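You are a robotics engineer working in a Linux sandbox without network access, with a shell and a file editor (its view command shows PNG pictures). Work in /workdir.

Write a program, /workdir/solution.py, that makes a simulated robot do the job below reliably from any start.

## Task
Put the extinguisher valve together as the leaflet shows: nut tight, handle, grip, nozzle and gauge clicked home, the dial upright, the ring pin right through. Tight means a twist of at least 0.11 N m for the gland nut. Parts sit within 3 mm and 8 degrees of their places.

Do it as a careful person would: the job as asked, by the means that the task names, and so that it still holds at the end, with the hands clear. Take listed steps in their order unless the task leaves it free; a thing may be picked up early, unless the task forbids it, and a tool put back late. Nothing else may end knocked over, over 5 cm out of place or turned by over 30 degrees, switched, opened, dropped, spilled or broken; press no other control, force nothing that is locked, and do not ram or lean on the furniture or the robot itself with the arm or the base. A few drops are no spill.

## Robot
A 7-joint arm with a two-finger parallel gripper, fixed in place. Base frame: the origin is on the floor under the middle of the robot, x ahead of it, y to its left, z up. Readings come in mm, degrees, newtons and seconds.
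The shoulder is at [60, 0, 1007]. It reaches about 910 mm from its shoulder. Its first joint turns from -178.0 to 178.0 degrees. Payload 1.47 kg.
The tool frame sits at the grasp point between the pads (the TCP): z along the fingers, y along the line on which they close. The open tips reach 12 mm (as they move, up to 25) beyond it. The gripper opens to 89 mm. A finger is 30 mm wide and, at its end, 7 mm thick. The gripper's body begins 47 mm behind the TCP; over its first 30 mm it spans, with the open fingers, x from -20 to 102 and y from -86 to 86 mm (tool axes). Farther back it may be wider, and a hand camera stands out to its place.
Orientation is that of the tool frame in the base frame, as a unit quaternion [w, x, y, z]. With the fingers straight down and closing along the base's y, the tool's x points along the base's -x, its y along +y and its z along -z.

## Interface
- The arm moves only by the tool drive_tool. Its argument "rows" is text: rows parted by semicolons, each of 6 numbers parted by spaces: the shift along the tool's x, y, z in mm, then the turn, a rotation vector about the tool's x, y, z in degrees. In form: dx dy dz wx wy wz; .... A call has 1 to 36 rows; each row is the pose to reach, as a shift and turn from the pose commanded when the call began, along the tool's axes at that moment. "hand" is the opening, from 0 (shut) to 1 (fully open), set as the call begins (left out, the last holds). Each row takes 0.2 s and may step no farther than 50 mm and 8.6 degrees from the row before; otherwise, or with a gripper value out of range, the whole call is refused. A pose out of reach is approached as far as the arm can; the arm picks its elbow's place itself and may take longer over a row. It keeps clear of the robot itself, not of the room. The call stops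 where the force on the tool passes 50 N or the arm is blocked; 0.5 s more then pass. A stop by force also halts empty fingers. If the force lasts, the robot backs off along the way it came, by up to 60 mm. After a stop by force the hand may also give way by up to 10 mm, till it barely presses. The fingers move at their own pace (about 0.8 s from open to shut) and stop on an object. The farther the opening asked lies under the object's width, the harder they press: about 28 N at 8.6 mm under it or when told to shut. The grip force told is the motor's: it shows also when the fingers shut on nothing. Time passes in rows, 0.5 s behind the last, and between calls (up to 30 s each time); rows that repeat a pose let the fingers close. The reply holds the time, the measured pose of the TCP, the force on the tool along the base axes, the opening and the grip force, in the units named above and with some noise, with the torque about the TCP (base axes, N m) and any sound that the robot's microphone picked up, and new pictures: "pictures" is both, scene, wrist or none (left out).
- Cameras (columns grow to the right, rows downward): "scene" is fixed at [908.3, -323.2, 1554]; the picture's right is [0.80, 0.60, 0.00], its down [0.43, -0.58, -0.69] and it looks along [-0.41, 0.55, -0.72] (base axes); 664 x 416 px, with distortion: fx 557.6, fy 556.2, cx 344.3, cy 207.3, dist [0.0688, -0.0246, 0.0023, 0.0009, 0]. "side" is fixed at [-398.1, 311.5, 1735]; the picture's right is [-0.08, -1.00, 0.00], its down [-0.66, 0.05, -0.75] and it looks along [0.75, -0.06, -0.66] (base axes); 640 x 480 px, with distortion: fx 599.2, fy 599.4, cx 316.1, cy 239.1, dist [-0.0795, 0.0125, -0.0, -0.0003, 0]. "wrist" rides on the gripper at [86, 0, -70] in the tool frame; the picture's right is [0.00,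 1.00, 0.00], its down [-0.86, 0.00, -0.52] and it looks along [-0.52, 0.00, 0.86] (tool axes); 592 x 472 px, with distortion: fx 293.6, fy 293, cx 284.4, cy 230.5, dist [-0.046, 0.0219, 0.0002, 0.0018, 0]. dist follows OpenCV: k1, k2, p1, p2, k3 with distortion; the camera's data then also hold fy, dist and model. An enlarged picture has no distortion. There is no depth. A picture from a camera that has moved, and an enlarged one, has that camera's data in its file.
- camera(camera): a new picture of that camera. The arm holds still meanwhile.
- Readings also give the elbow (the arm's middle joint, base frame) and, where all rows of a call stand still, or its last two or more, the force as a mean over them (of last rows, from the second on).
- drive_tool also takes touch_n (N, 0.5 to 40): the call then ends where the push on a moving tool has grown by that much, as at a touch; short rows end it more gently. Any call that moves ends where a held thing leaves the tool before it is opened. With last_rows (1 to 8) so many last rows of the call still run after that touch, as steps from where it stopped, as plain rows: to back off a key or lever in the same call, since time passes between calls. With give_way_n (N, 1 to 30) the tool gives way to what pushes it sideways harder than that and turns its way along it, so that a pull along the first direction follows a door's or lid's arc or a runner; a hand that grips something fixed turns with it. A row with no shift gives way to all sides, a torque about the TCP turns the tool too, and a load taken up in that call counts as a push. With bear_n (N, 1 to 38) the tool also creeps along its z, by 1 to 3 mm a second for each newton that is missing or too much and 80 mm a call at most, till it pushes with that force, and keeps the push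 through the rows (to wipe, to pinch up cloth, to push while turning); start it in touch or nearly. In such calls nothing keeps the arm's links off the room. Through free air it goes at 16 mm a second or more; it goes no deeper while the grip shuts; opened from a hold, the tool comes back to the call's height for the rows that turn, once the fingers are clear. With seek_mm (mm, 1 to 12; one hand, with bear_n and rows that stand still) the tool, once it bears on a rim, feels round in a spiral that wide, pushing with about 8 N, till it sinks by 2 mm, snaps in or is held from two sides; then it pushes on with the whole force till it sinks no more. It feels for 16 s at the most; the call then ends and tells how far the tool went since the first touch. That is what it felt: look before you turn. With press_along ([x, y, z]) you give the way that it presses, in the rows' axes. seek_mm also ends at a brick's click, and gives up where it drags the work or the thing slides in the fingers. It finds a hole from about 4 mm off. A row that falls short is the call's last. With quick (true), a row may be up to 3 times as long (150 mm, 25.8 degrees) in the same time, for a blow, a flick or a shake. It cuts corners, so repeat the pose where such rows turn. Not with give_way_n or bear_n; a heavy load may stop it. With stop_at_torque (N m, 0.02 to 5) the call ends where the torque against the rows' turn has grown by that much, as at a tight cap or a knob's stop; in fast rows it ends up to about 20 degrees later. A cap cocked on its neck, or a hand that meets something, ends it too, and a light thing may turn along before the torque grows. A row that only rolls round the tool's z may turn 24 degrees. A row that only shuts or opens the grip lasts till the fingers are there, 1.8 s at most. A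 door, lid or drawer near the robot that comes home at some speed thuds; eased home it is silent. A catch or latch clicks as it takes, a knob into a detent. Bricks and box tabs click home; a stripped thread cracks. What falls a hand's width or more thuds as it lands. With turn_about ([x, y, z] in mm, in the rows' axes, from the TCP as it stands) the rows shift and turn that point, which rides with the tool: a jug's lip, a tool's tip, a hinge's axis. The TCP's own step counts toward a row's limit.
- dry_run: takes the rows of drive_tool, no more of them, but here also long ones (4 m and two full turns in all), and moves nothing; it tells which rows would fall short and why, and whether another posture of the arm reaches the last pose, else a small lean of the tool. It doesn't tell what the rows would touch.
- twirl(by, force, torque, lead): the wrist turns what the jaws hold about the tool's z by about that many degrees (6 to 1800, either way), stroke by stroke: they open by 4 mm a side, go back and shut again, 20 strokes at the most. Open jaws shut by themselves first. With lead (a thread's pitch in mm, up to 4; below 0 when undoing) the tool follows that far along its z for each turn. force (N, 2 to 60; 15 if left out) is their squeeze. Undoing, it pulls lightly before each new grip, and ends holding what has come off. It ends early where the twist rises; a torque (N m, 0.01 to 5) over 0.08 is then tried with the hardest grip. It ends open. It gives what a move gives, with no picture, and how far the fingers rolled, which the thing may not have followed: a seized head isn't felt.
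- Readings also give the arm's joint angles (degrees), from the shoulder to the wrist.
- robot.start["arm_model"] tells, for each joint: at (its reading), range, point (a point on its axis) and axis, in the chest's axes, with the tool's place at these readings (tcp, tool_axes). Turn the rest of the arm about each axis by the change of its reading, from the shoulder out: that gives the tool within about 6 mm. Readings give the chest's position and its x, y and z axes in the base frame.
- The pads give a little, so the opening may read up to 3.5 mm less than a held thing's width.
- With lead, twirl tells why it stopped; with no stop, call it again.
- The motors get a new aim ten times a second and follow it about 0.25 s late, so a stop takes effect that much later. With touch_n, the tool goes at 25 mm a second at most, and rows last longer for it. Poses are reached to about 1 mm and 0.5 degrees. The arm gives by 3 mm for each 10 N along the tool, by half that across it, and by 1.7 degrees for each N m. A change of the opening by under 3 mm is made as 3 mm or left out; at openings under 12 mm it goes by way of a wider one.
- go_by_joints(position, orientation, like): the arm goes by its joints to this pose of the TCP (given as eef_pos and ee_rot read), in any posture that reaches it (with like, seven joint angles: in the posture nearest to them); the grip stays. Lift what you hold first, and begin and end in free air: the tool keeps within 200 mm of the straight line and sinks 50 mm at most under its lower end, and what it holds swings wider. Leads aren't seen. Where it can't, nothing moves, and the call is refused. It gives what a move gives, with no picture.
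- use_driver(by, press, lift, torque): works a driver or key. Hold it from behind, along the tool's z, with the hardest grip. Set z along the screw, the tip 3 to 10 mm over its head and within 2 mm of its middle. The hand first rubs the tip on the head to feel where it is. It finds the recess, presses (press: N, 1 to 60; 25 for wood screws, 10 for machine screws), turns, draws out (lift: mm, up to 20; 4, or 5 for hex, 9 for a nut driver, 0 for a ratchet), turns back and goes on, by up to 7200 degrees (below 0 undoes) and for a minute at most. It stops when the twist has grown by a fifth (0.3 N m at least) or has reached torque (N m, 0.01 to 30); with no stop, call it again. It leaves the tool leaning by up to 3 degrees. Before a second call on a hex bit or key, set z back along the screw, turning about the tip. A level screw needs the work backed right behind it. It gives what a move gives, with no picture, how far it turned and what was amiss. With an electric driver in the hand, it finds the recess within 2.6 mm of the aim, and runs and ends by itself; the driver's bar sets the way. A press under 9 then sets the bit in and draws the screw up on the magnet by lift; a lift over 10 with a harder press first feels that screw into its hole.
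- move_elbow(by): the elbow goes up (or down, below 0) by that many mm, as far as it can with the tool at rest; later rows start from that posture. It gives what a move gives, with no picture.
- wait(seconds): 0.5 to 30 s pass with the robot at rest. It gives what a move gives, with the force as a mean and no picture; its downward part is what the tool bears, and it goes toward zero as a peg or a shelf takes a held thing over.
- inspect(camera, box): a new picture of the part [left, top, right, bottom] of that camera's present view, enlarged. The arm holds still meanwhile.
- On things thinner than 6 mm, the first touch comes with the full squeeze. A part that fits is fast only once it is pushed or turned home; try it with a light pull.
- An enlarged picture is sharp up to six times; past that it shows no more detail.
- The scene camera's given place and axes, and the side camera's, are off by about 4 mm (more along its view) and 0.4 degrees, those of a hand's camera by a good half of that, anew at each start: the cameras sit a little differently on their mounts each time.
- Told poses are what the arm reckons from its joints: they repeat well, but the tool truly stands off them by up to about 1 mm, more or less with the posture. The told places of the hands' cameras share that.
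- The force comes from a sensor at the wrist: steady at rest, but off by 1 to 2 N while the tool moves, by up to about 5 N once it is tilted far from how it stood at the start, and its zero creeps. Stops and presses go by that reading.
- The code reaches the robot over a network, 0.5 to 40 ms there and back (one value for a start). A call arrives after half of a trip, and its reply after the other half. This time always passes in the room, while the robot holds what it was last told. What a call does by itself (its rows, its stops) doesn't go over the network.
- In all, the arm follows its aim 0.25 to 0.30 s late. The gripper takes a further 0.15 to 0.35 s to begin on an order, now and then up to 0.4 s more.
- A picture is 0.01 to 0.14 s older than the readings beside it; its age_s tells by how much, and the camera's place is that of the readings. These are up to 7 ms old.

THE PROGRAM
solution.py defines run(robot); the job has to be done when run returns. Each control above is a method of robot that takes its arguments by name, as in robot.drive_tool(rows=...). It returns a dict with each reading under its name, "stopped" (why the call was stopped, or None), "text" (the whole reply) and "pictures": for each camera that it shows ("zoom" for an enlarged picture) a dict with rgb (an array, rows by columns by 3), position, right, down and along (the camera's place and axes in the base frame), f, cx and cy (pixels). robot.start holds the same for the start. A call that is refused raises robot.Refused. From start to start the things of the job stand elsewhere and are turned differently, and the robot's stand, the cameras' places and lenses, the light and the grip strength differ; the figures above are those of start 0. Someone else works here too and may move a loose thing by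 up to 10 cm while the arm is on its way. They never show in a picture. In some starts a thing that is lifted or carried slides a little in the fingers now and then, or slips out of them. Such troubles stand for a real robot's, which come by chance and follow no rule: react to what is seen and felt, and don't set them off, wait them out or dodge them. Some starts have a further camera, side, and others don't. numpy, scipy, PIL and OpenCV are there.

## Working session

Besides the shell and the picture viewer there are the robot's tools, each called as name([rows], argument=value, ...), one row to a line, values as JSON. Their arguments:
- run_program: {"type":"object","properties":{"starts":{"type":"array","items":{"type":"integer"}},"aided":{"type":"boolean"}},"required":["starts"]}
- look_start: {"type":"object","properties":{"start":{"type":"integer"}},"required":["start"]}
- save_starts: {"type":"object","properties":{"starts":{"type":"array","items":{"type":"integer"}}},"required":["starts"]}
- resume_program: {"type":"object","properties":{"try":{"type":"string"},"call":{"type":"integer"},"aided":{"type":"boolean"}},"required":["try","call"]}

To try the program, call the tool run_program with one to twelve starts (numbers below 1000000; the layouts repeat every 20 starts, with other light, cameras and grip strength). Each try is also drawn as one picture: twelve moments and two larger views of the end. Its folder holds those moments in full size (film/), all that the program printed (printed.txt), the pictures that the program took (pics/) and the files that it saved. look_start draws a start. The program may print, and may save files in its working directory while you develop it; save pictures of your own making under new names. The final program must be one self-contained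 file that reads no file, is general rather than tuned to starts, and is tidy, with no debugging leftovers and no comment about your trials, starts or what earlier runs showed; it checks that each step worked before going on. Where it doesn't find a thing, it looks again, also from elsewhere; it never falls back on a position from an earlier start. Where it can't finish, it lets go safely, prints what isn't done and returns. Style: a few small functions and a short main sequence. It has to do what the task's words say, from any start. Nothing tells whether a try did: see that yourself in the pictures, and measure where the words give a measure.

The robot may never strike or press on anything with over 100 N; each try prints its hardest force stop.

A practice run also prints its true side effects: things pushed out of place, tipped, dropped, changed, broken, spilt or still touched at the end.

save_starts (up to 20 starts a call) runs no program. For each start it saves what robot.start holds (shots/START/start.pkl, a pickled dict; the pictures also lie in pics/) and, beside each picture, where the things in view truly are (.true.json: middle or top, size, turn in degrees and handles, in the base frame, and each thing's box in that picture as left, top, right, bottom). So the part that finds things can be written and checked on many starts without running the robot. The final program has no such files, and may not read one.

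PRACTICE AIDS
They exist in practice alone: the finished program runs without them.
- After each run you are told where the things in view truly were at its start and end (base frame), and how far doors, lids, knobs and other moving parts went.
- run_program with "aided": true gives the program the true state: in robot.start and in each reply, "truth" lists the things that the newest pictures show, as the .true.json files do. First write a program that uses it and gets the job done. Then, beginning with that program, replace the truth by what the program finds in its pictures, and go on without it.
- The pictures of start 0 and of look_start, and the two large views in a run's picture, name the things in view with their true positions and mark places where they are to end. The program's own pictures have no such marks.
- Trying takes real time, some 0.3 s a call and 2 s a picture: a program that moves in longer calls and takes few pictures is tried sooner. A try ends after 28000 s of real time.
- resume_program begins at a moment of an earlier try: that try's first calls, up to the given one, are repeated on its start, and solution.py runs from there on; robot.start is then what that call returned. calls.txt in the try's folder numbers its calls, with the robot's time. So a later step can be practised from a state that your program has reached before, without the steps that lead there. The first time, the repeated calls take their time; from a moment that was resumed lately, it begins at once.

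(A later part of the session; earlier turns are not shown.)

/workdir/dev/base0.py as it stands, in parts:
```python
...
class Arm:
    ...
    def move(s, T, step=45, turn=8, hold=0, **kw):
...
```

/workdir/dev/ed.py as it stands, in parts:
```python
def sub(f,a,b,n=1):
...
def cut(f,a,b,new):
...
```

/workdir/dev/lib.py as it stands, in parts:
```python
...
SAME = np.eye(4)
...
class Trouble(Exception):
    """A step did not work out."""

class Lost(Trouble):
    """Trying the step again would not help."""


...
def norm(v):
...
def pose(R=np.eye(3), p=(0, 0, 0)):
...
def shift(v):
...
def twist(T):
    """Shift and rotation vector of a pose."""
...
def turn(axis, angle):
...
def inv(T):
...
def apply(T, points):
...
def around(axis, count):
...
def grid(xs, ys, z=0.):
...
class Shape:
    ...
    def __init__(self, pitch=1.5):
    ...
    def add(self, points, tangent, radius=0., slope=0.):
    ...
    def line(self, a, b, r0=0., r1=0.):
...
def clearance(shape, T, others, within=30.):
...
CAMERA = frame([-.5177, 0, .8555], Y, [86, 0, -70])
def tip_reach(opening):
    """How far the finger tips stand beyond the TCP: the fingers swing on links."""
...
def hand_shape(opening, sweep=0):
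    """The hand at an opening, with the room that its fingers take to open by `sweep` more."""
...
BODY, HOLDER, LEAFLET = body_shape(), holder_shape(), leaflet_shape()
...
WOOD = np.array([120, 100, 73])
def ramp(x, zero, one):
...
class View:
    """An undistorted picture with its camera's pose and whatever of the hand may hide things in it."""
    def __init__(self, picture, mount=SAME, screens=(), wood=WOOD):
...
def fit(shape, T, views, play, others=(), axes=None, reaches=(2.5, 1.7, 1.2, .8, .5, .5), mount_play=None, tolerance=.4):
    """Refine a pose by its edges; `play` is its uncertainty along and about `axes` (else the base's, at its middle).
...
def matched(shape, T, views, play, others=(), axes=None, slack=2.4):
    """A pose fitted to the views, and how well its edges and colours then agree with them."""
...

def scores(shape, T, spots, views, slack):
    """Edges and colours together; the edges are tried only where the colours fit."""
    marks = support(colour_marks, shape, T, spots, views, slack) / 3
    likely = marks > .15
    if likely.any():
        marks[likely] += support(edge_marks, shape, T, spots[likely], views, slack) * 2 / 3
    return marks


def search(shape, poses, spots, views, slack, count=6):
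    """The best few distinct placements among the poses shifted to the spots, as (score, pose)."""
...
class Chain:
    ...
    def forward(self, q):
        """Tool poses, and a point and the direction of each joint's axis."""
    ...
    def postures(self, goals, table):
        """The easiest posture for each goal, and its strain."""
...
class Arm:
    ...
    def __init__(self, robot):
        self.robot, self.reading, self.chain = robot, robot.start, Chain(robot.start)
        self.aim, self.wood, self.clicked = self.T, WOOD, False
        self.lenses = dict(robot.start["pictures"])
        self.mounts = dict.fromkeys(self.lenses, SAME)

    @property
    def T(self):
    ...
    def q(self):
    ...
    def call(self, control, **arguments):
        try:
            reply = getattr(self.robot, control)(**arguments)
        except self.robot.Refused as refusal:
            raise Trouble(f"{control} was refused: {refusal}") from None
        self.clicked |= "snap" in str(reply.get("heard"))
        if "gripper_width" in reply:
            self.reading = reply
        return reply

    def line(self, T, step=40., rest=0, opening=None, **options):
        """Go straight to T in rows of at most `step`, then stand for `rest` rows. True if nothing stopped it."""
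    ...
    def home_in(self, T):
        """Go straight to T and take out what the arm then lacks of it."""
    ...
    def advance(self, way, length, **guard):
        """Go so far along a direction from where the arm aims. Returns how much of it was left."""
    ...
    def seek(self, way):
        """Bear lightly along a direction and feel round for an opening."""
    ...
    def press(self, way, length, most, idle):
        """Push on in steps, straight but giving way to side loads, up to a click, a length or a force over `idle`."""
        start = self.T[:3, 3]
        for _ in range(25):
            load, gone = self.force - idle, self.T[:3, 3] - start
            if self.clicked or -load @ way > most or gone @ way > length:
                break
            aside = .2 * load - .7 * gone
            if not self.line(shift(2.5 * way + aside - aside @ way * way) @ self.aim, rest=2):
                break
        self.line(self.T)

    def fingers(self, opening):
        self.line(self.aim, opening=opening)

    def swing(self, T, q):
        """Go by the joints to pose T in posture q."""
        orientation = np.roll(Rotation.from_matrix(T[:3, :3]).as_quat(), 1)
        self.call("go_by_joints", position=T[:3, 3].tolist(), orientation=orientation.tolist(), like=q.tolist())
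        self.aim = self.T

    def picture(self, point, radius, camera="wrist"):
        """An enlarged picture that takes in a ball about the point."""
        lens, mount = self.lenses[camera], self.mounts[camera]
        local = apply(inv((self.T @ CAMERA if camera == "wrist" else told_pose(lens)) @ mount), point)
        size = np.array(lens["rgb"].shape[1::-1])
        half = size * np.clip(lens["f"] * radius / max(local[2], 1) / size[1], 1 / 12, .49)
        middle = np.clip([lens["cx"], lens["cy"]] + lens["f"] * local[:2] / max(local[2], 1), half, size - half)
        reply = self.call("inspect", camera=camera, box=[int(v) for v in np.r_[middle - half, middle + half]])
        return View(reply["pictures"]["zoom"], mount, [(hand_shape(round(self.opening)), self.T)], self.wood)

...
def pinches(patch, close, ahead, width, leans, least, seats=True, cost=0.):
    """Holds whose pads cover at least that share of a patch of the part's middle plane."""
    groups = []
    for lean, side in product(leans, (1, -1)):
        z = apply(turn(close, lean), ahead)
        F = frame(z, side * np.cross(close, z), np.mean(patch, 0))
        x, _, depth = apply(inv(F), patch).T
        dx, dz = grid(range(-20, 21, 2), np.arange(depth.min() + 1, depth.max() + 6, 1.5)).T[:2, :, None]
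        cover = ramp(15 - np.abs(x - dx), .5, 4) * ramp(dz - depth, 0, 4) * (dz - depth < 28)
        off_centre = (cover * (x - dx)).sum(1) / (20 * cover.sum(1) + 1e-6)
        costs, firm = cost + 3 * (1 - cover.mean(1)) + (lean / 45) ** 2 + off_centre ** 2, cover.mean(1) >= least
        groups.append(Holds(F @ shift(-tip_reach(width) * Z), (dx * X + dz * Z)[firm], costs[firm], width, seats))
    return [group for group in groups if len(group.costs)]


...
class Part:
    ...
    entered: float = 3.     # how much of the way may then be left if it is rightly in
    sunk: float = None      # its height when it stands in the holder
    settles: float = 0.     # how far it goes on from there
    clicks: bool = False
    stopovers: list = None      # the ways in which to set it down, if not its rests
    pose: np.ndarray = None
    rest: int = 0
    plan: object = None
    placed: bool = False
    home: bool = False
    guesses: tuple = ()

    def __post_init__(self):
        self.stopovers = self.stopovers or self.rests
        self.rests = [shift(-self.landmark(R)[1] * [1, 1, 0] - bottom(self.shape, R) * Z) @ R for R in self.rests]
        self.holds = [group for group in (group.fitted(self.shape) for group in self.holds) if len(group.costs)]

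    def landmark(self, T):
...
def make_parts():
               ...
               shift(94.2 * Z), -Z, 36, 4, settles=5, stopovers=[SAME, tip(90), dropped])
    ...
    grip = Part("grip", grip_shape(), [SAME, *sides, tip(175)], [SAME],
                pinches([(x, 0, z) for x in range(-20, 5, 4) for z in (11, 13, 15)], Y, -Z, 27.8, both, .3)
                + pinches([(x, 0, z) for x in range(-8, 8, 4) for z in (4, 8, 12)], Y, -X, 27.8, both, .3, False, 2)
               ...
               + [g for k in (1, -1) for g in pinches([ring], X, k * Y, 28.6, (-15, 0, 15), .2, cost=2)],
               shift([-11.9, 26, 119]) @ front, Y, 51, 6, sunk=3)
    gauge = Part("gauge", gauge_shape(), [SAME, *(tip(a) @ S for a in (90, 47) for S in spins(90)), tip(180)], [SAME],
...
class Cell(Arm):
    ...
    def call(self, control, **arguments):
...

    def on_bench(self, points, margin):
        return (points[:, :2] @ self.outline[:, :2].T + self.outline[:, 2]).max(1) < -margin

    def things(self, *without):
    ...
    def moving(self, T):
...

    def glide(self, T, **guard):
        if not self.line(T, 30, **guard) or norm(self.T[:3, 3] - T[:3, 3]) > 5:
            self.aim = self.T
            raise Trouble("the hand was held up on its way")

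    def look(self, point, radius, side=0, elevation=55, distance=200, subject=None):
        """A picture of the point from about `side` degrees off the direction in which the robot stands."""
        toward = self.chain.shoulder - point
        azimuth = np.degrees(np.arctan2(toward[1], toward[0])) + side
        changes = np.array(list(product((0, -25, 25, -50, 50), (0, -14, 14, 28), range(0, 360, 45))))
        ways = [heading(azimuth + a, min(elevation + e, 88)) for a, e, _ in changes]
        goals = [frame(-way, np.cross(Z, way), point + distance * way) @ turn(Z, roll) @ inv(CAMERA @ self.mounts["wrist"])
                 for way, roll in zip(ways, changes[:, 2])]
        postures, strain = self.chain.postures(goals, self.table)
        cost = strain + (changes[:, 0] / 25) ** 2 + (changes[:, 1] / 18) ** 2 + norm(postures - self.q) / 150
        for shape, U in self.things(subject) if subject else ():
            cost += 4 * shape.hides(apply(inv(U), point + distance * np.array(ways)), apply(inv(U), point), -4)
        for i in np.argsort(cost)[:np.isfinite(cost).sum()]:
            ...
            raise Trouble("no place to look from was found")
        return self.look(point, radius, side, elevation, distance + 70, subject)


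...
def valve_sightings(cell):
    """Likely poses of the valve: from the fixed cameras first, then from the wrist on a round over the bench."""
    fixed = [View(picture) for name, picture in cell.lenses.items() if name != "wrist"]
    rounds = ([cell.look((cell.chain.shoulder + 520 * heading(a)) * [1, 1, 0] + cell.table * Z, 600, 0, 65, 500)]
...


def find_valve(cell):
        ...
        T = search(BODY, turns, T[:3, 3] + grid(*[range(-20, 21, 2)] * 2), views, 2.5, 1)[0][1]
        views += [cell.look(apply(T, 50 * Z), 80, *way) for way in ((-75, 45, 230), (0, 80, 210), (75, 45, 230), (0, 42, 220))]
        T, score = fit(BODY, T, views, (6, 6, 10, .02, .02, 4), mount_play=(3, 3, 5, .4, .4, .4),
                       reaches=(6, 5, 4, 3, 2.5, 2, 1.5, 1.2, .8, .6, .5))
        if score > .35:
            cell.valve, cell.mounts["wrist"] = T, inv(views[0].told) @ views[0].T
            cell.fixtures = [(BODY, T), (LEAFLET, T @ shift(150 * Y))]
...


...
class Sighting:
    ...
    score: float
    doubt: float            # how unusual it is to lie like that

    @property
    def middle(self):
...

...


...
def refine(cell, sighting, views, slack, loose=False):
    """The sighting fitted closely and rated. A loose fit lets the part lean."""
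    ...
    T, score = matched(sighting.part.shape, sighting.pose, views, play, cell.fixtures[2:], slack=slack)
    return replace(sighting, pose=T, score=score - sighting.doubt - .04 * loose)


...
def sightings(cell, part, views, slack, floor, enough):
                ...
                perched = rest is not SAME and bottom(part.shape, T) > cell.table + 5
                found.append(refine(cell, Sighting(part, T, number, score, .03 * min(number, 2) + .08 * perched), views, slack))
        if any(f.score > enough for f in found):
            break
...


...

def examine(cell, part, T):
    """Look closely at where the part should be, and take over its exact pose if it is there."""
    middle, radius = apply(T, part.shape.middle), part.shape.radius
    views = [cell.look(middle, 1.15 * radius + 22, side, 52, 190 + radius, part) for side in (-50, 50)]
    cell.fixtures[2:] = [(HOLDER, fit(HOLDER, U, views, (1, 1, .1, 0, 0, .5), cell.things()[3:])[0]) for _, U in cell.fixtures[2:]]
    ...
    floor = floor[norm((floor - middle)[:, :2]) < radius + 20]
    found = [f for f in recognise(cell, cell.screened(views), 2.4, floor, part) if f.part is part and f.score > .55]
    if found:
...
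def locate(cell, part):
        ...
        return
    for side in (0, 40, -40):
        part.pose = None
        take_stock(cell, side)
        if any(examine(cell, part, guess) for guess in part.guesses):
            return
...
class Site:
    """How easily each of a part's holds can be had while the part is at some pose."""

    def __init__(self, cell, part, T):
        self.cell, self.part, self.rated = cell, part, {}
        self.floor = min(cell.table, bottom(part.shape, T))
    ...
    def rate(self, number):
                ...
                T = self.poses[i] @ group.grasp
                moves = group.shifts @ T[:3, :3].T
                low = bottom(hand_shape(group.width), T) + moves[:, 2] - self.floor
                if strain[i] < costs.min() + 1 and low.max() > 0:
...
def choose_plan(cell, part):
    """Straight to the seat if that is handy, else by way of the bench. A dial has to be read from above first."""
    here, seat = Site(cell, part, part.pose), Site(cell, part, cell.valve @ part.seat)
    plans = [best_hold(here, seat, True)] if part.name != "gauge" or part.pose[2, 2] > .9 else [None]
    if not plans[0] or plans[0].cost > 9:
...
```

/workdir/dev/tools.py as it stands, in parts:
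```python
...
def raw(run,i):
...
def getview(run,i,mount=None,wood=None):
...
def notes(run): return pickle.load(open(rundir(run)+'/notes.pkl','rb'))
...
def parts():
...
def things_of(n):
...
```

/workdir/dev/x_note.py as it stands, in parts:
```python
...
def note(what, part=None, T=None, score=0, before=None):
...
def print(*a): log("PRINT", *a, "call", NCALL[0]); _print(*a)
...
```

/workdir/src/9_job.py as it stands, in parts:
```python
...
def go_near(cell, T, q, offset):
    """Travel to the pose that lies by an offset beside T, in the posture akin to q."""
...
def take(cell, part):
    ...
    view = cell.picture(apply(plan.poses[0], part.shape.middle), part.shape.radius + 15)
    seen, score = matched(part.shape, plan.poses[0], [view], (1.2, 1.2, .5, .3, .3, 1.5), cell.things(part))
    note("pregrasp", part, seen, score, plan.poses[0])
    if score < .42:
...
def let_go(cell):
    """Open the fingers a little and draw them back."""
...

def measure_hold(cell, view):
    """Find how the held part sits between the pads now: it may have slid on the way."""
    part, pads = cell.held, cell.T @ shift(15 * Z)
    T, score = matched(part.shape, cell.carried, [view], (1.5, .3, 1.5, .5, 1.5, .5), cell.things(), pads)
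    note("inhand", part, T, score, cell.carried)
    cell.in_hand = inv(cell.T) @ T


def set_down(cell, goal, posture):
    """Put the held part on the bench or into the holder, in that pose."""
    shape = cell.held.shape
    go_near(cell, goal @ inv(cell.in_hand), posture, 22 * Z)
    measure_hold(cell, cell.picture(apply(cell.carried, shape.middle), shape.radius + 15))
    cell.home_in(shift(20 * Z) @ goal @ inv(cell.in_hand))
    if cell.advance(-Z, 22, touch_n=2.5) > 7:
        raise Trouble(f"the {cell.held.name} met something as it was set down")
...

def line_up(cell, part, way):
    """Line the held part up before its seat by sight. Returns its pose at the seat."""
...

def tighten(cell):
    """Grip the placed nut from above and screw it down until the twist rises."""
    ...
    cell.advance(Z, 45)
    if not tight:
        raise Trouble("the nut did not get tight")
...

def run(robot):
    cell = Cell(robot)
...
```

View /workdir/v/a.png

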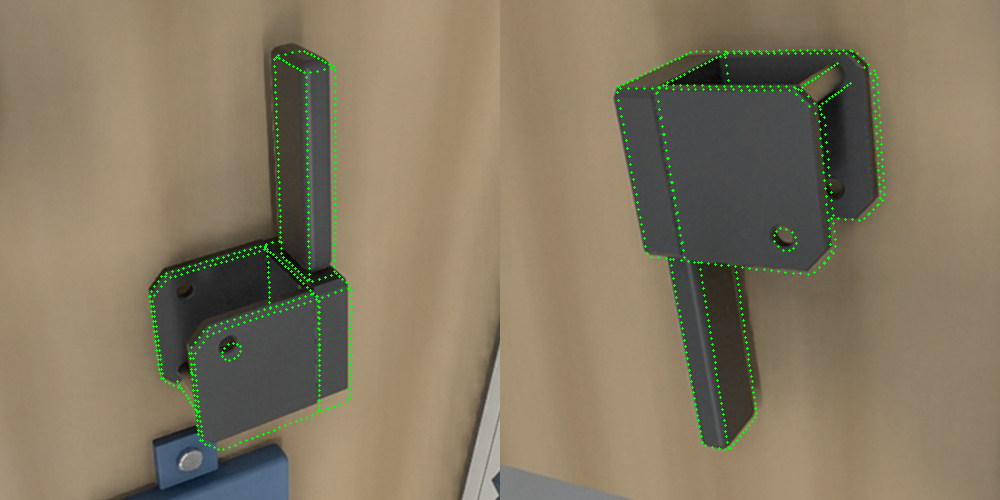

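```bash
cd /workdir && cat > dev/t19.py <<'EOF'
"""t19.py RUN START..: per-view offsets of the valve body, and calibration score"""
from tools import *
from lib import *
run=int(sys.argv[1])
for s in map(int,sys.argv[2:]):
    r=(run,s); N=notes(r); V=N[0]['valve']; wood=N[0]['wood']; M=raw(r,6)['mount']
    print('start',s,'mount',twist(M).round(2),'valve z %.1f'%V[2,3])
    pics=list(range(5))+[k for n in N if n['what']=='final' and n['part'] in (1,2) for k in (n['pic']-1,n['pic'])]
    for k in pics:
        v=getview(r,k,M,wood); T,sc=fit(BODY,V,[v],(3,3,3,.01,.01,.5),reaches=(4,3,2.5,2,1.5,1.2,.8,.6,.5))
        d=(T[:3,3]-V[:3,3]); print('  ',k,'%.2f'%sc,'valve',(d@V[:3,:3]).round(1),'cam',(d@v.T[:3,:3]).round(1),'q',v.raw['q'].round(0))
EOF
dev/py dev/t19.py 24 13 5
```

```text
start 13 mount [-0.41 -3.49 -2.72  0.03 -0.41 -0.09] valve z 751.2
   0 0.80 valve [ 0.1 -0.2 -0.6] cam [ 0.3 -0.2  0.5] q [ 38.  -1.   7. 120. -42.  60. 134.]
   1 0.80 valve [ 0.1 -0.   0. ] cam [ 0.  -0.1  0.1] q [ 66.  46.  -5.  90. -63.  91. 139.]
   2 0.88 valve [-0.4 -0.   0.1] cam [ 0.1  0.4 -0.2] q [ 42.  20.  -2. 106. -38.  60. 129.]
   3 0.84 valve [-0.4  0.7 -0.7] cam [-0.4  0.1  1. ] q [ 20.  20.  -6. 101.  18.  60.  84.]
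   4 0.72 valve [ 0.  0. -0.] cam [-0.  0.  0.] q [ 22.   5.  -1. 127.  15.  34. 139.]
   35 0.79 valve [-0.6 -1.4 -1. ] cam [-1.1 -1.4 -0.3] q [ 28.   6.  11. 117. -30.  49. -99.]
   36 0.78 valve [-0.4  0.4 -0.2] cam [0.  0.2 0.6] q [ 29.  -6.  -6. 142.  48.  12.  48.]
   43 0.75 valve [-0.9 -1.5 -1.3] cam [-1.1 -1.8 -0.4] q [ 29.   6.  10. 117. -30.  49. -99.]
   44 0.72 valve [-0.4  0.3 -0.1] cam [0.  0.3 0.5] q [ 30.  -6.  -7. 142.  50.  12.  46.]
start 5 mount [ 1.86  0.39 -2.04 -0.22 -0.03 -0.07] valve z 749.6
   0 0.80 valve [-0.2  0.1  0.1] cam [ 0.1 -0.2 -0.1] q [  19.  -12.   -5.  131.   41.   62. -136.]
   1 0.83 valve [ 0.2  0.1 -0.3] cam [ 0.1 -0.1  0.4] q [ 45.   7.   2. 119. -17.  56. -82.]
   2 0.89 valve [ 0.3 -0.2  0.4] cam [-0.1  0.3 -0.4] q [  16.    8.    2.  122.   39.   58. -134.]
   3 0.78 valve [-0.2 -0.   0.2] cam [-0.3 -0.1 -0.1] q [  -8.   17.    4.  133.   78.   73. -116.]
   4 0.84 valve [ 0.1  0.1 -0.2] cam [-0.  -0.1  0.2] q [  36.   -8.    4.  141.  -15.   33. -138.]
   32 0.80 valve [ 0.1  0.2 -0.4] cam [ 0.1 -0.3  0.4] q [ 43.  -7.   6. 133. -28.  47. -97.]
   33 0.79 valve [-0.5 -0.3  0.1] cam [0.6 0.1 0. ] q [ 19.  -6.   0. 132.  29.  48.  97.]
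   40 0.73 valve [-0.1  0.3 -0.1] cam [0.3 0.  0.1] q [ 41.  -7.   8. 133. -28.  47. -97.]
   41 0.74 valve [-0.3 -0.4 -0.1] cam [ 0.5 -0.2 -0.1] q [ 18.  -6.   1. 132.  30.  48.  96.]
```

```bash
cd /workdir && cat dev/t18.py dev/t14.py dev/mock.py dev/ed.py; cat dev/t11.py
```

```text
from t17 import *
import io,contextlib
for start in map(int,sys.argv[2:]):
    run=(int(sys.argv[1]),start)
    with contextlib.redirect_stdout(io.StringIO()): M=calib(run)
    N=notes(run); V=N[0]['valve']
    F=[n for n in N if n['what']=='final' and n['part']<4]; off=np.mean([np.array(n['truth']['centre'])-apply(n['before'],parts()[n['part']].shape.middle) for n in F],0)
    print(run,'valve offset',(V[:3,:3].T@off).round(1),list(M))
    for i,n in enumerate(N):
        if n['what']!='inhand' or i+1==len(N) or N[i+1]['what']!='host': continue
        shape=parts()[n['part']].shape; seen=N[i+1]['T']; things=things_of(n)
        views=[getview(run,n['pic']+j,M.get(raw(run,n['pic']+j)['camera']),n['wood']) for j in range(3)]
        for v in views[1:]: v.T=seen@inv(V)@v.T
        pads=n['hand']@shift(15*Z); o='%-7s'%parts()[n['part']].name.split()[-1]
        def err(T): return (V[:3,:3].T@(n['truth']['centre']-off-apply(V@inv(seen)@T,shape.middle))).round(1)
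        o+=' w %.2f %s'%(n['score'],err(n['T']))
        for vs in (views[:2],views):
            T,s=matched(shape,n['before'],vs,(2.5,.5,2.5,.7,2,.7),things,pads)
            o+=' | %.2f %s d%s'%(s,err(T),twist(inv(pads)@T@inv(n['before'])@pads)[[0,1,2,4]].round(1))
        print(o.replace('[ ','[').replace('  ',' ').replace('  ',' '),[round(float(fit(shape,T,[v],[0]*6,things,reaches=(.6,),tolerance=.6)[1]),1) for v in views])
"""t14.py RUN START CHECKPOINT FIRSTPIC [sheet]: replay a survey"""
from tools import *
import lib
from lib import *
def load_cell(run,start,c):
    I=pickle.load(open(f'{rundir((run,start))}/c_{c}.pkl','rb'))
    cell=Cell(FakeRobot(start))
    for k in "valve wood outline in_hand aim".split(): setattr(cell,k,I[k])
    cell.mounts.update(I.get("mounts") or {"wrist":I["mount"]})
    cell.fixtures=list(zip((BODY,LEAFLET,HOLDER),I["fixtures"])); cell.strangers=[(BONNET.shape,T) for T in I["strangers"]]
    for p,(p.pose,p.rest,p.home,p.placed,pl) in zip(cell.parts,I["parts"]): pass
    return cell
if __name__=='__main__':
    run,start,c,p0=map(int,sys.argv[1:5])
    cell=load_cell(run,start,c)
    views=cell.screened([getview((run,start),k,None,cell.wood) for k in range(p0,p0+12)])
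    if len(sys.argv)>5: sheet([v.rgb for v in views],'v/a.png',4,(400,320),list(range(p0,p0+12)))
    find_fixtures(cell,views)
    print('outline',len(cell.outline),[apply(inv(cell.valve),T[:3,3]).round(0) for _,T in cell.fixtures])
    fl=apply(inv(cell.valve),floor_spots(cell)); print(fl.min(0),fl.max(0))
    for f in recognise(cell,views,3,floor_spots(cell)): print(f.part.name,f.rest,'%.2f'%f.score,apply(inv(cell.valve),f.middle).round(0))
    print({t['name']:apply(inv(cell.valve),t['centre']).round(0).tolist() for t in views[0].raw['truth']})
"""Kinematic mock: runs the job's flow offline with vision replaced by the stocked poses."""
import sys, time, traceback, builtins
from t11 import *
import lib
class Mock(FakeRobot):
    def __init__(s, i):
        super().__init__(i); s.chain = Chain(s.start); s.q = np.array(s.start["joint angles"]); s.w = 89.; s.cell = None; s.n = 0; s.short = 0
        s.Tc = pose(Rotation.from_quat(np.roll(s.start["ee_rot"], -1)).as_matrix(), s.start["eef_pos"]); s.worst = (99, "")
    def reply(s, **k):
        s.n += 1
        return dict({"eef_pos": s.Tc[:3, 3], "ee_rot": np.roll(Rotation.from_matrix(s.Tc[:3, :3]).as_quat(), 1), "joint angles": s.q, "gripper_width": s.w, "force": [0, 0, 0], "stopped": None}, **k)
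    def drive_tool(s, rows, hand=None, **o):
        R = np.array([[float(v) for v in r.split()] for r in rows.split(";")]); d = np.diff(np.vstack([np.zeros(6), R]), axis=0)
        assert len(R) <= 36 and norm(d[:, :3]).max() <= 50 and norm(d[:, 3:]).max() <= 8.6
        s.Tc = s.Tc @ nudge(R[-1]); q, ok = s.chain.solve([s.Tc], s.q); s.q = q[0]
        if not ok[0]: s.short += 1; print("   out of reach", [f.name for f in traceback.extract_stack()[-7:-3]])
        if hand is not None:
            caller = [f.name for f in traceback.extract_stack()]
            s.w = hand * 89 if hand > 0 or "take" not in caller else [p for p in s.cell.parts if not p.home][0].plan.group.width
        clicks = "press" in [f.name for f in traceback.extract_stack()] and (not s.cell.held or not TIPS)
        return s.reply(heard="snap" if clicks else None)
    def go_by_joints(s, position, orientation, like):
        s.Tc = pose(Rotation.from_quat(np.roll(orientation, -1)).as_matrix(), position); s.q = np.array(like); return s.reply()
    def twirl(s, **k): return s.reply(stopped="torque")
TIPS = "tips" in sys.argv
lib.note = lambda *a: None
lib.find_valve = lambda cell: None
lib.take_stock = lambda cell, side: None
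lib.fit = lambda shape, T, *a, **k: (T, .9)
lib.matched = lambda shape, T, *a, **k: (T, .9)
lib.Arm.picture = lambda self, p, r, c='wrist': None
def locate(cell, part):
    if part.name == "grip" and part.plan: pass
    part.pose = shift(max(0, cell.table - bottom(part.shape, part.pose)) * Z) @ part.pose if bottom(part.shape, part.pose) > cell.table - .5 or 1 else part.pose
    if part.plan: part.pose = shift((cell.table - bottom(part.shape, part.pose)) * Z) @ part.pose
    for side in (-50, 50): cell.look(apply(part.pose, part.shape.middle), 40, side, 52, 190 + part.shape.radius, part)
lib.locate = locate
for i in [int(a) for a in sys.argv[1:] if a.isdigit()]:
    cell = stocked(i); robot = cell.robot = Mock(i); robot.cell = cell; lib.Cell = lambda r: cell; t = time.time()
    try: lib.run(robot)
    except Exception: print(traceback.format_exc()[-700:])
    print(i, "".join("01"[p.home] for p in cell.parts), robot.n, "calls %ds" % (time.time() - t), flush=True)
def sub(f,a,b,n=1):
    import glob
    f=glob.glob('/workdir/src/%s*'%f)[0] if len(str(f))<3 else f
    s=open(f).read(); assert s.count(a)>=1,(f,a); open(f,'w').write(s.replace(a,b) if n==0 else s.replace(a,b,n))
def cut(f,a,b,new):
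    import glob
    f=glob.glob('/workdir/src/%s*'%f)[0] if len(str(f))<3 else f
    s=open(f).read(); i=s.index(a); j=s.index(b,i+1) if b else len(s); open(f,'w').write(s[:i]+new+s[j:])
import sys,time; sys.path.insert(0,'/workdir/dev')
from tools import *
from lib import *
import os
def stocked(i):
    f=f'/workdir/v/stock{i}.pkl'
    if not os.path.exists(f):
        cell,vs,truth=offline(i);find_fixtures(cell,vs);take_stock(cell,vs);d={}
        for p in cell.parts:
            c=[v for k,v in truth.items() if p.name.split()[-1] in k and not k.startswith('tap')][0]['centre']
            g=min(p.guesses,key=lambda g:norm(g.middle-c));d[p.name]=g.pose,g.rest
        pickle.dump(dict(parts=d,valve=cell.valve,outline=cell.outline,fixtures=[T for _,T in cell.fixtures],strangers=[T for _,T in cell.strangers]),open(f,'wb'))
    I=pickle.load(open(f,'rb'));cell=Cell(FakeRobot(i));cell.valve,cell.outline=I['valve'],I['outline']
    cell.fixtures=list(zip((BODY,LEAFLET,HOLDER),I['fixtures']));cell.strangers=[(BONNET.shape,T) for T in I['strangers']]
    for p in cell.parts: p.pose,p.rest=I['parts'][p.name]
    return cell
def desc(pl): return '-' if not pl else '%.1f(%d,%d)'%(pl.cost,*[angle((U@pl.grasp)[:3,2],-Z) for U in pl.poses])
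if __name__=='__main__':
  for i in map(int,sys.argv[1:]):
    cell=stocked(i);t=time.time();o='%2d'%i
    for p in cell.parts:
        here,seat=Site(cell,p,p.pose),Site(cell,p,cell.valve@p.seat)
        pl=best_hold(here,seat,True);o+='|%s %s'%(p.name.split()[-1][:3],desc(pl))
        if not pl or pl.cost>9: o+=' S'+desc(best_stopover(cell,p,here,seat))
        p.pose=cell.valve@shift(p.settles*p.way)@p.seat;p.home=True
    print(o,'%ds'%(time.time()-t),flush=True)
```

```bash
cd /workdir && cat > dev/t20.py <<'EOF'
"""t20.py RUN START..: final checks with views aligned on the body"""
from tools import *
from lib import *
run=int(sys.argv[1])
for s in map(int,sys.argv[2:]):
    r=(run,s); done=set(); o='%2d'%s
    for n in notes(r):
        if n['what']!='final' or n['part'] in done: continue
        done.add(n['part']); p=parts()[n['part']]; V=n['valve']; home=n['before']; things=things_of(n)
        vs=[getview(r,k,None,n['wood']) for k in ([n['pic']] if n['part']==0 else (n['pic']-1,n['pic']))]
        for v in vs:
            seen=fit(BODY,V,[v],(1.5,1.5,1.5,.2,.2,.3),things[1:]+[(p.shape,home)]*(n['part']>0))[0]; v.T=V@inv(seen)@v.T
        F=[matched(p.shape,shift(-out*V[:3,:3]@p.way)@home,vs,(2,2,2,3,3,3),things if n['part'] else []) for out in (0,4)]
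        d=lambda T:(apply(T,p.shape.middle)-apply(home,p.shape.middle))@V[:3,:3]
        T,sc=max(F,key=lambda f:f[1]-.03*ramp(norm(d(f[0])),2,4))
        o+=' |%s %.2f>%.2f %s %.0f'%(p.name.split()[-1][:3],n['score'],sc,str(d(T).round(1)).replace(' ',',').replace(',,',',').replace(',,',','),norm(twist(inv(home)@T)[3:]))
    print(o)
EOF
dev/py dev/t20.py 24 0 2 3 5 13 18
```

```text
 0 |spr 0.69>0.69 [-1.,0.1,0.2] 0 |ste 0.90>0.90 [,0.4,0.3,-0.5] 0 |nut 0.91>0.91 [-0.1,0.,-0.3] 0 |han 0.70>0.69 [-0.2,-0.1,0.,] 0 |gri 0.80>0.78 [-0.2,-0.5,-0.1] 3 |pin 0.79>0.77 [-0.1,-0.,0.,] 3 |gau 0.89>0.89 [-0.,-0.4,0.2] 0 |noz 0.80>0.77 [-0.,1.6,-1.9] 3
 2 |spr 0.71>0.71 [,0.3,-0.2,0.3] 0 |ste 0.90>0.90 [,0.1,0.5,-0.7] 0 |nut 0.88>0.88 [,0.1,0.,-0.4] 0 |han 0.69>0.67 [-0.1,-0.4,1.6] 1 |gri 0.84>0.83 [-0.6,-0.2,-0.1] 1 |pin 0.96>0.99 [-0.4,0.7,-0.4] 2 |gau 0.84>0.84 [-0.1,-0.5,0.4] 0 |noz 0.47>0.50 [,1.,-0.1,-0.9] 1
 3 |spr 0.59>0.64 [-0.3,0.7,0.2] 0 |ste 0.83>0.87 [-0.5,-0.,-0.6] 0 |nut 0.73>0.86 [,0.1,-0.1,-0.4] 0 |han 0.69>0.67 [,0.1,-0.7,1.7] 1
 5 |spr 0.67>0.67 [,0.1,-0.2,0.2] 0 |ste 0.90>0.90 [-0.3,0.2,-0.6] 0 |nut 0.89>0.90 [,0.1,0.,-0.3] 0 |han 0.66>0.69 [,0.3,-0.7,2.1] 2 |gri 0.88>0.86 [-0.1,-0.1,-0.7] 3 |pin 0.91>0.90 [,0.2,0.7,-0.7] 3 |gau 0.87>0.88 [,0.,-0.3,0.1] 0 |noz 0.86>0.86 [-0.2,0.3,0.1] 1
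13 |spr 0.62>0.64 [,0.7,-0.3,0.2] 0 |ste 0.84>0.89 [-0.4,-0.,-0.8] 0 |nut 0.72>0.86 [,0.1,0.,-0.5] 0 |han 0.61>0.63 [-0.2,-0.3,-0.2] 1 |gri 0.69>0.80 [,0.2,-0.6,-0.3] 3 |pin 0.79>0.95 [,0.4,0.5,-0.6] 3 |gau 0.69>0.79 [,0.,-0.4,-0.1] 0 |noz 0.83>0.84 [,0.2,-0.3,0.4] 1
18 |spr 0.66>0.66 [-0.5,-0.4,0.2] 0 |ste 0.90>0.90 [,0.4,0.4,-0.5] 0 |nut 0.91>0.90 [,0.1,0.,-0.3] 0 |han 0.78>0.78 [-0.4,0.1,0.,] 0
```

```bash
cd /workdir && cat runs/02[234]_*/log.txt | grep -E "^  (inhand|pregrasp)" | awk '{k=$1" "$2; a[k]=a[k]" "substr($4,2)} END{for(k in a) print k":"a[k]}' | sort; dev/py dev/t18.py 24 13 2 | cut -c1-175
```

```text
inhand gauge: .84 .96 .58 .63 .78 .74 .84 .68
inhand grip: .91 .86 .80 .91 .91 .89
inhand handle: .75 .73 .76 .75 .73 .74 .80 .94 .59 .83 .75 .33 .31 .70 .97 .67 .78 .80 .82
inhand nozzle: .67 .91 .76 .88 .56 .92
inhand nut: .84 .91 .49 .97 .99 .97 .66
inhand pin: .93 .96 .93 .73 .45 .19 .91
inhand spring: .70 .62 .70 .64 .63 .67 .61 .61 .89 .78
inhand stem: .83 .83 .81 .86 .79 .70 .61 .70 .92 .72 .85
pregrasp gauge: .97 .95 .79 .73 .88 .85 .97 .94
pregrasp grip: .93 .88 .86 .90 .90 .85
pregrasp handle: .82 .76 .86 .19 .82 .76 .77 .80 .83 .98 .82 .75 .88 .83 .81 .80 .75 .97 .72 .70 .86 .83
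pregrasp nozzle: .81 .50 .85 .53 .82 .81
pregrasp nut: .93 .93 .94 .05 .96 .00 .95 .95 .87
pregrasp pin: .65 .33 .29 .78 .87 .87 .81 .53 .90 .99
pregrasp spring: .90 .92 .95 .90 .82 .98 .94 .82 .86 .88
pregrasp stem: .96 .98 .98 .85 .34 .91 .92 .90 .92 .91
(24, 13) valve offset [-1.5  0.9 -0.4] ['scene', 'side']
spring w 0.63 [0.1 0.8 1.8] | 0.57 [0.5 1.1 2.3] d[-0.2 -0.3 0.7 -0.4] | 0.57 [0.5 1.1 2.3] d[-0.2 -0.3 0.7 -0.4] [0.9, 0.2, 0.0]
stem w 0.61 [-0. -0.3 -0.1] | 0.64 [0.4 -0.2 -0.4] d[-0.2 -0.4 -0.2 -0.2] | 0.66 [0.3 -0.1 -0.6] d[-0.2 -0.3 -0.4 -0.2] [0.6, 0.9, 0.9]
nut  w 0.49 [0.2 -1.8 -1.1] | 0.59 [0.8 0.1 0.5] d[-1.9 -0.6 1.7 0.2] | 0.55 [0.7 0.1 0.4] d[-1.9 -0.5 1.6 0.2] [0.9, 0.8, 0.9]
handle w 0.74 [1.6 -0.6 -1. ] | 0.75 [1.6 -0.1 1.1] d[0.4 -0.2 2.1 -0.3] | 0.68 [1.5 0.1 1.1] d[0.3 -0.4 2. -0.3] [0.7, 0.8, 0.5]
grip w 0.80 [0.1 -0.4 1.3] | 0.83 [1. -0.4 1. ] d[1.3 -0.1 -0.5 -0.4] | 0.73 [1.1 -0.3 0.9] d[1.4 -0.3 -0.3 -0.1] [0.8, 0.8, 0.5]
pin  w 0.45 [2. -1.4 -0.4] | 0.84 [0.8 -0.5 0.1] d[-1.6 -0.7 -1.3 1.3] | 0.91 [0.8 -0.7 0.2] d[-1.9 -0.7 -1.2 1.7] [0.9, 1.0, 1.0]
gauge w 0.74 [-0.2 -0.7 0.5] | 0.72 [-0.7 0.3 -0.1] d[0. -0.2 -1.7 -0.6] | 0.71 [-0.1 0. 0.4] d[-0.6 -0.2 -1.3 -1. ] [0.8, 0.8, 0.9]
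nozzle w 0.88 [1.6 0.6 -0.7] | 0.60 [1.9 0.6 -0.6] d[-0.1 -0.1 1.5 -0.4] | 0.58 [2.3 0.5 -0.5] d[-0.3 -0.1 1.8 -0.2] [1.0, 0.0, 0.5]
(24, 2) valve offset [-0.5  1.8 -0.1] ['side']
spring w 0.61 [0.4 -0.4 0.8] | 0.55 [0.6 -0.1 1.2] d[-0.3 -0.1 0.4 0.2] | 0.57 [0.4 0.2 1. ] d[-0.4 0.2 0.2 -0.4] [0.9, 0.5, 0.9]
stem w 0.92 [0.3 -0.2 -0.6] | 0.58 [0.3 -0.1 -0.4] d[0.1 -0. 0.8 -0.6] | 0.66 [0.3 -0.2 -0.5] d[0.1 -0.1 0.7 -0.6] [1.0, 0.5, 1.0]
nut  w 0.99 [-0.5 -0.6 0.5] | 0.75 [-0.4 0.6 1.8] d[-1.3 -0.3 1.3 -0.5] | 0.74 [-0.3 -0. 1.1] d[-0.7 -0.4 0.6 -0.4] [1.0, 0.5, 0.9]
handle w 0.33 [-8.6 -2.4 -50.3] | 0.35 [-9. -2.4 -49.5] d[-0.4 -0. 0.8 -0.1] | 0.38 [-8.8 -2.5 -50.1] d[-0.2 0. 0.4 0.2] [0.4, 0.4, 0.3]
handle w 0.31 [-18.9 -1.2 -38.3] | 0.37 [-18.3 -1. -38.5] d[0.7 -0.1 -0.2 -0. ] | 0.38 [-18.3 -1.1 -38.6] d[0.6 -0.1 -0.2 -0. ] [0.3, 0.4, 0.3]
handle w 0.70 [-0.7 -0.5 -0.6] | 0.56 [0.2 -0.5 0.7] d[-1.3 0. 0.9 0.5] | 0.64 [0.3 -0.1 1.5] d[-1.4 0.3 2.2 -0.2] [0.5, 0.4, 0.7]
grip w 0.91 [-0.7 -0.7 -0.6] | 0.64 [-0.6 -0.6 -0.4] d[-0.4 0.2 0.1 0.1] | 0.68 [-0.1 -0.6 0.4] d[-0.9 0.2 0.8 0.2] [0.9, 0.4, 0.6]
pin  w 0.19 [0.8 -7. -1. ] | 0.40 [1.9 -6. -0.6] d[1.1 -0.2 -0.7 0.5] | 0.35 [1.4 -6. -0.9] d[0.7 -0.1 -0.8 0.2] [0.3, 0.6, 0.7]
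gauge w 0.84 [0.6 -0.9 1. ] | 0.57 [0.5 -0.7 0.8] d[-0.6 0. -1.4 -0.2] | 0.60 [0.2 -0.4 0.4] d[-0.2 0. -1.8 -0.1] [0.9, 0.4, 0.9]
nozzle w 0.56 [-0.2 -1.7 0.2] | 0.56 [0.2 -1.3 0.4] d[1.1 -0.4 0.9 0.3] | 0.65 [-0.1 -0.8 0.8] d[0.8 -0.8 1.2 -0.2] [0.6, 0.6, 0.8]
```

```bash
cd /workdir && cat > /tmp/e.py <<'EOF'
from ed import *
# ---- refusals
sub(1,'''class Lost(Trouble):''','''class Refusal(Trouble):
    """The robot would not make a move."""


class Lost(Trouble):''')
sub(4,'''            raise Trouble(f"{control} was refused: {refusal}") from None
        self.clicked |= "snap" in str(reply.get("heard"))
''','''            raise Refusal(f"{control} was refused: {refusal}") from None
        heard = str(reply.get("heard"))
        self.clicked = (self.clicked or "snap" in heard) and "pop" not in heard
''')
sub(4,'''        """Push on in steps, straight but giving way to side loads, up to a click, a length or a force over `idle`."""''',
'''        """Push on in steps up to a click, a length or a force over `idle`, giving way to side loads. Returns the force."""''')
sub(4,'''        self.line(self.T)

    def fingers''','''        self.line(self.T)
        return -load @ way

    def fingers''')
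cut(4,'    def swing(self, T, q):','    def picture','''    def glide(self, T, **guard):
        if not self.line(T, 30, **guard) or norm(self.T[:3, 3] - T[:3, 3]) > 5:
            self.aim = self.T
            raise Trouble("the hand was held up on its way")

    def swing(self, T, q):
        """Go by the joints to pose T in posture q; if that is refused, follow the same way in short straight moves."""
        orientation = np.roll(Rotation.from_matrix(T[:3, :3]).as_quat(), 1)
        try:
            self.call("go_by_joints", position=T[:3, 3].tolist(), orientation=orientation.tolist(), like=q.tolist())
            self.aim = self.T
        except Refusal:
            count = 2 + int(np.abs(q - self.q).max() / 20)
            for U in [*self.chain.forward(np.linspace(self.q, q, count))[0][1:-1], T]:
                self.glide(U, touch_n=10)

''')
cut(4,'    def picture(self',None,'''    def picture(self, point, radius):
        """An enlarged picture of the wrist camera that takes in a ball about the point."""
        lens, local = self.robot.start["pictures"]["wrist"], apply(inv(self.T @ CAMERA @ self.mount), point)
        size = np.array(lens["rgb"].shape[1::-1])
        half = size * np.clip(lens["f"] * radius / max(local[2], 1) / size[1], 1 / 12, .49)
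        middle = np.clip([lens["cx"], lens["cy"]] + lens["f"] * local[:2] / max(local[2], 1), half, size - half)
        reply = self.call("inspect", camera="wrist", box=[int(v) for v in np.r_[middle - half, middle + half]])
        return View(reply["pictures"]["zoom"], self.mount, [(hand_shape(round(self.opening)), self.T)], self.wood)


''')
sub(4,'''        self.aim, self.wood, self.clicked = self.T, WOOD, False
        self.lenses = dict(robot.start["pictures"])
        self.mounts = dict.fromkeys(self.lenses, SAME)
''','''        self.aim, self.mount, self.wood, self.clicked = self.T, SAME, WOOD, False
''')
cut(6,'    def glide(self','    def look(','')
sub(6,'''distance=200, subject=None):
        """A picture of the point from about `side` degrees off the direction in which the robot stands."""''','''distance=200, roll=None, subject=None):
        """A picture of the point from about `side` degrees off the direction in which the robot stands."""''')
sub(6,'''@ turn(Z, roll) @ inv(CAMERA @ self.mounts["wrist"])
                 for way, roll in zip(ways, changes[:, 2])]''','''@ turn(Z, spin) @ inv(CAMERA @ self.mount)
                 for way, spin in zip(ways, changes[:, 2])]''')
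sub(6,'''        for shape, U in self.things(subject) if subject''','''        if roll is not None:
            cost += 6 * (1 - np.cos(np.radians(changes[:, 2] - roll)))
        for shape, U in self.things(subject) if subject''')
sub(6,"distance + 70, subject)","distance + 70, roll, subject)")
# ---- finding
sub(7,"for name, picture in cell.lenses.items() if","for name, picture in cell.robot.start[\"pictures\"].items() if")
sub(7,'''        views += [cell.look(apply(T, 50 * Z), 80, *way) for way in ((-75, 45, 230), (0, 80, 210), (75, 45, 230), (0, 42, 220))]
''','''        ways = [(-75, 45, 230), *((0, 78, 210, roll) for roll in (0, 90, 180, 270)), (75, 45, 230), (0, 42, 220)]
        views += [cell.look(apply(T, 50 * Z), 80, *way) for way in ways]
''')
sub(7,'cell.mounts["wrist"]','cell.mount')
sub(7,'''    doubt: float            # how unusual it is to lie like that
''','''    doubt: float            # how unusual it is to lie like that
    lean: float             # how unusual it is to lean there
''')
sub(7,"score - sighting.doubt - .04 * loose","score - sighting.doubt - sighting.lean * loose")
sub(7,'''                found.append(refine(cell, Sighting(part, T, number, score, .03 * min(number, 2) + .08 * perched), views, slack))
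''','''                doubt, lean = .03 * min(number, 2) + .08 * perched, .04 if rest is SAME else .15
                found.append(refine(cell, Sighting(part, T, number, score, doubt, lean), views, slack))
''')
sub(7,"def examine(cell, part, T):","def examine(cell, part, T, least=.55):")
sub(7,"190 + radius, part)","190 + radius, subject=part)")
sub(7,"f.part is part and f.score > .55]","f.part is part and f.score > least]")
sub(7,'''    for side in (0, 40, -40):''','''    for side, least in ((0, .52), (40, .48), (-40, .44)):''')
sub(7,"examine(cell, part, guess) for","examine(cell, part, guess, least) for")
# ---- parts
sub(5,'''    """Holds whose pads cover at least that share of a patch of the part's middle plane."""''',
'''    """Holds whose pads cover at least that share of a patch of the part's middle plane.

    To seat a part, the covered piece should be centred on its line of push, where x is 0.
    """''')
sub(5,'''        off_centre = (cover * (x - dx)).sum(1) / (20 * cover.sum(1) + 1e-6)
        costs, firm = cost + 3 * (1 - cover.mean(1)) + (lean / 45) ** 2 + off_centre ** 2, cover.mean(1) >= least
''','''        centres = cover @ patch / (cover.sum(1, keepdims=True) + 1e-6)
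        off_centre = ((apply(inv(F), centres)[:, 0] - dx[:, 0]) / 20) ** 2 + seats * (centres[:, 0] / 5) ** 2
        costs, firm = cost + 3 * (1 - cover.mean(1)) + (lean / 45) ** 2 + off_centre, cover.mean(1) >= least
''')
sub(5,"for x in range(-20, 5, 4) for z in (11, 13, 15)], Y, -Z, 27.8, both, .3)","for x in range(-20, 9, 2) for z in (11, 13, 15)], Y, -Z, 27.8, both, .25)")
sub(5,"Y, 51, 6, sunk=3)","Y, 51, 6, sunk=4.2)")
sub(5,'''    placed: bool = False
''','''    placed: bool = False        # it is at its seat, if not yet home
    secured: bool = False       # it has clicked, is tight or was pushed all the way
''')
# ---- plan
sub(8,'''    def __init__(self, cell, part, T):
        self.cell, self.part, self.rated = cell, part, {}''','''    def __init__(self, cell, part, T, overrun=(0, 0, 0)):
        self.cell, self.part, self.overrun, self.rated = cell, part, overrun, {}''')
sub(8,"moves = group.shifts @ T[:3, :3].T\n","moves = group.shifts @ T[:3, :3].T + self.overrun\n")
sub(8,'''    here, seat = Site(cell, part, part.pose), Site(cell, part, cell.valve @ part.seat)
''','''    here, seat = Site(cell, part, part.pose), Site(cell, part, cell.valve @ part.seat, 1.5 * part.clicks * cell.way(part))
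''')
sub(6,'''    def on_bench(self''','''    def way(self, part):
        return self.valve[:3, :3] @ part.way

    def on_bench(self''')
# ---- job
sub(9,'''    seen, score = matched(part.shape, plan.poses[0], [view], (1.2, 1.2, .5, .3, .3, 1.5), cell.things(part))
''','''    starts = [shift(d) @ plan.poses[0] for d in (0 * Z, *2.5 * around(Z, 4))]
    seen, score = best_match(part.shape, starts, [view], (1.2, 1.2, .5, .3, .3, 1.5), cell.things(part))
''')
sub(3,'''def scores(shape''','''def best_match(shape, starts, views, play, others=(), axes=None):
    """The best match from several starting poses. That from the first stands unless another is clearly better."""
    matches = [matched(shape, T, views, play, others, axes) for T in starts]
    return max(matches, key=lambda match: match[1] + .06 * (match is matches[0]))


def scores(shape''')
cut(9,'def measure_hold','def set_down','''def measure_hold(cell, view):
    """Find how the held part sits between the pads now: it may have slid on the way. False if it is not made out."""
    part, pads = cell.held, cell.T @ shift(15 * Z)
    match = partial(best_match, part.shape, views=[view], play=(1.5, .4, 1.5, .5, 1.5, .5), others=cell.things(), axes=pads)
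    T, score = match([cell.carried])
    if score < .55:
        turned = [pose(pads[:3, :3]) @ turn(Y, a) @ inv(pads) @ cell.carried for a in range(-32, 33, 4)]
        slid = apply(pads, grid(range(-14, 15, 2), range(-14, 15, 2))[:, [0, 2, 1]])
        T, score = match([cell.carried] + [U for _, U in search(part.shape, turned, slid, [view], 1.5)])
    note("inhand", part, T, score, cell.carried)
    cell.in_hand = inv(cell.T) @ T
    return score > .42


''')
cut(9,'def line_up','def tighten','''def valve_seen(cell, view):
    """Where a picture shows the valve; the arm and the camera are a little off in each posture."""
    return fit(BODY, cell.valve, [view], (1.3, 1.3, 1.3, .2, .2, .3), cell.things()[1:] + cell.moving(cell.T)[1:])[0]


def line_up(cell, part, way):
    """Line the held part up before its seat by sight. Returns its pose at the seat."""
    before, goal = shift(-part.lead * way), part.plan.poses[1]
    cell.line(before @ goal @ inv(cell.in_hand), 15, 1)
    view = cell.picture((apply(cell.carried, part.shape.middle) + apply(cell.valve, 70 * Z)) / 2, 70)
    seen = measure_hold(cell, view)
    goal = valve_seen(cell, view) @ inv(cell.valve) @ goal
    note("host", None, goal, 0, part.plan.poses[1])
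    if not seen or clearance(hand_shape(round(cell.opening)), goal @ inv(cell.in_hand), cell.things(), 1) < -.5:
        raise Trouble(f"the {part.name} has slid too far in the fingers")
    cell.home_in(before @ goal @ inv(cell.in_hand))
    return goal


def slide_in(cell, part, goal, way):
    """Move the held part to its seat, feeling for the opening where it catches, and click it in.

    Feeling round would turn the nozzle in the fingers, so that one is eased over its chamfer instead.
    """
    def left():
        return (goal - cell.carried)[:3, 3] @ way

    idle, cell.clicked = cell.force, False
    for again in range(3):
        if again and part.name == "nozzle":
            cell.press(way, left() - part.entered + 1, 8, idle)
        elif again:
            cell.seek(way)
        cell.advance(way, max(0, left() + 6), touch_n=part.touch)
        note("left %.1f" % left())
        if left() < part.entered:
            if part.clicks:
                cell.press(way, left() + 3, 40, idle)
                note("pressed %.1f" % left())
            if cell.clicked or part.name != "grip":     # a grip that has not clicked would tip off
                return True
            break
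    cell.advance(way, left() - part.lead)
    return False


def insert(cell, part):
    way = cell.way(part)
    go_near(cell, part.plan.poses[1] @ inv(cell.in_hand), part.plan.postures[1], -part.lead * way)
    if not any(slide_in(cell, part, line_up(cell, part, way), way) for _ in range(2)):
        raise Trouble(f"the {part.name} did not go in")
    part.placed = True
    let_go(cell)
    return cell.clicked


def push_home(cell, part):
    """Press on the back of a placed part with the finger tips. True if it clicks or is felt to be all the way in."""
    way, goal, opening = cell.way(part), part.plan.poses[1], max(0, part.plan.group.width - 10)
    hand = pose((goal @ part.plan.grasp)[:3, :3])
    leading_edge = apply(hand, (np.clip(150 * way @ hand[:3, 0], -15, 15), 0, tip_reach(opening)))
    T = shift(apply(goal, part.shape.cloud[:, 2].max() * Z) - leading_edge) @ hand
    cell.fingers(opening)
    go_near(cell, T, part.plan.postures[1], -20 * way)
    cell.home_in(shift(-20 * way) @ T)
    idle, cell.clicked = cell.force, False
    left = cell.advance(way, 20, touch_n=4)
    note("tips at %.1f" % left)
    force = cell.press(way, left + 3 * part.clicks, 43 if part.clicks else 8, idle)
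    left = (T - cell.T)[:3, 3] @ way
    cell.advance(way, -15)
    return cell.clicked or left < 1.5 and (force > 30 or not part.clicks)


''')
cut(9,'''    if not tight:''','def run(','''    return tight


def check_seat(cell, part):
    """Look whether the part is at its seat at all, and whether it is right home there."""
    way, hidden = cell.way(part), part.settles > 20
    home = part.pose = shift(part.settles * way) @ part.plan.poses[1]
    middle = apply(home, part.shape.middle)
    views = [cell.look(middle, part.shape.radius + 40, *side, 220) for side in ([(0, 88)] if hidden else [(-50, 35), (50, 35)])]
    for view in views:
        view.T = cell.valve @ inv(valve_seen(cell, view)) @ view.T
    starts = [shift(-out * way) @ home for out in ((0,) if hidden else (0, 4, 8))]
    T, score = best_match(part.shape, starts, views, (2, 2, 2, 3, 3, 3), [] if hidden else cell.things(part))
    note("final", part, T, score, home)
    off = max(norm(apply(T, part.shape.middle) - middle), norm(twist(inv(home) @ T)[3:]) / 2.5)
    part.placed = score > .45
    part.home = part.placed and (off < 5 if part.secured else off < 2.5 and not part.clicks and part.name != "gland nut")
    part.pose = home if part.home else T if part.placed else None


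def advance_part(cell, part):
    """Bring the part one stage nearer to being home."""
    if part.plan and part.plan.seating and part.pose is None:
        part.secured = False
    elif part.placed:
        part.secured = tighten(cell) if part.name == "gland nut" else push_home(cell, part)
    else:
        ...
    check_seat(cell, part)


''')
EOF
dev/py /tmp/e.py && grep -n "def advance_part" -B2 -A14 src/9_job.py | head -5
```

```text
188-
189-
190:def advance_part(cell, part):
191-    """Bring the part one stage nearer to being home."""
192-    if part.plan and part.plan.seating and part.pose is None:
```

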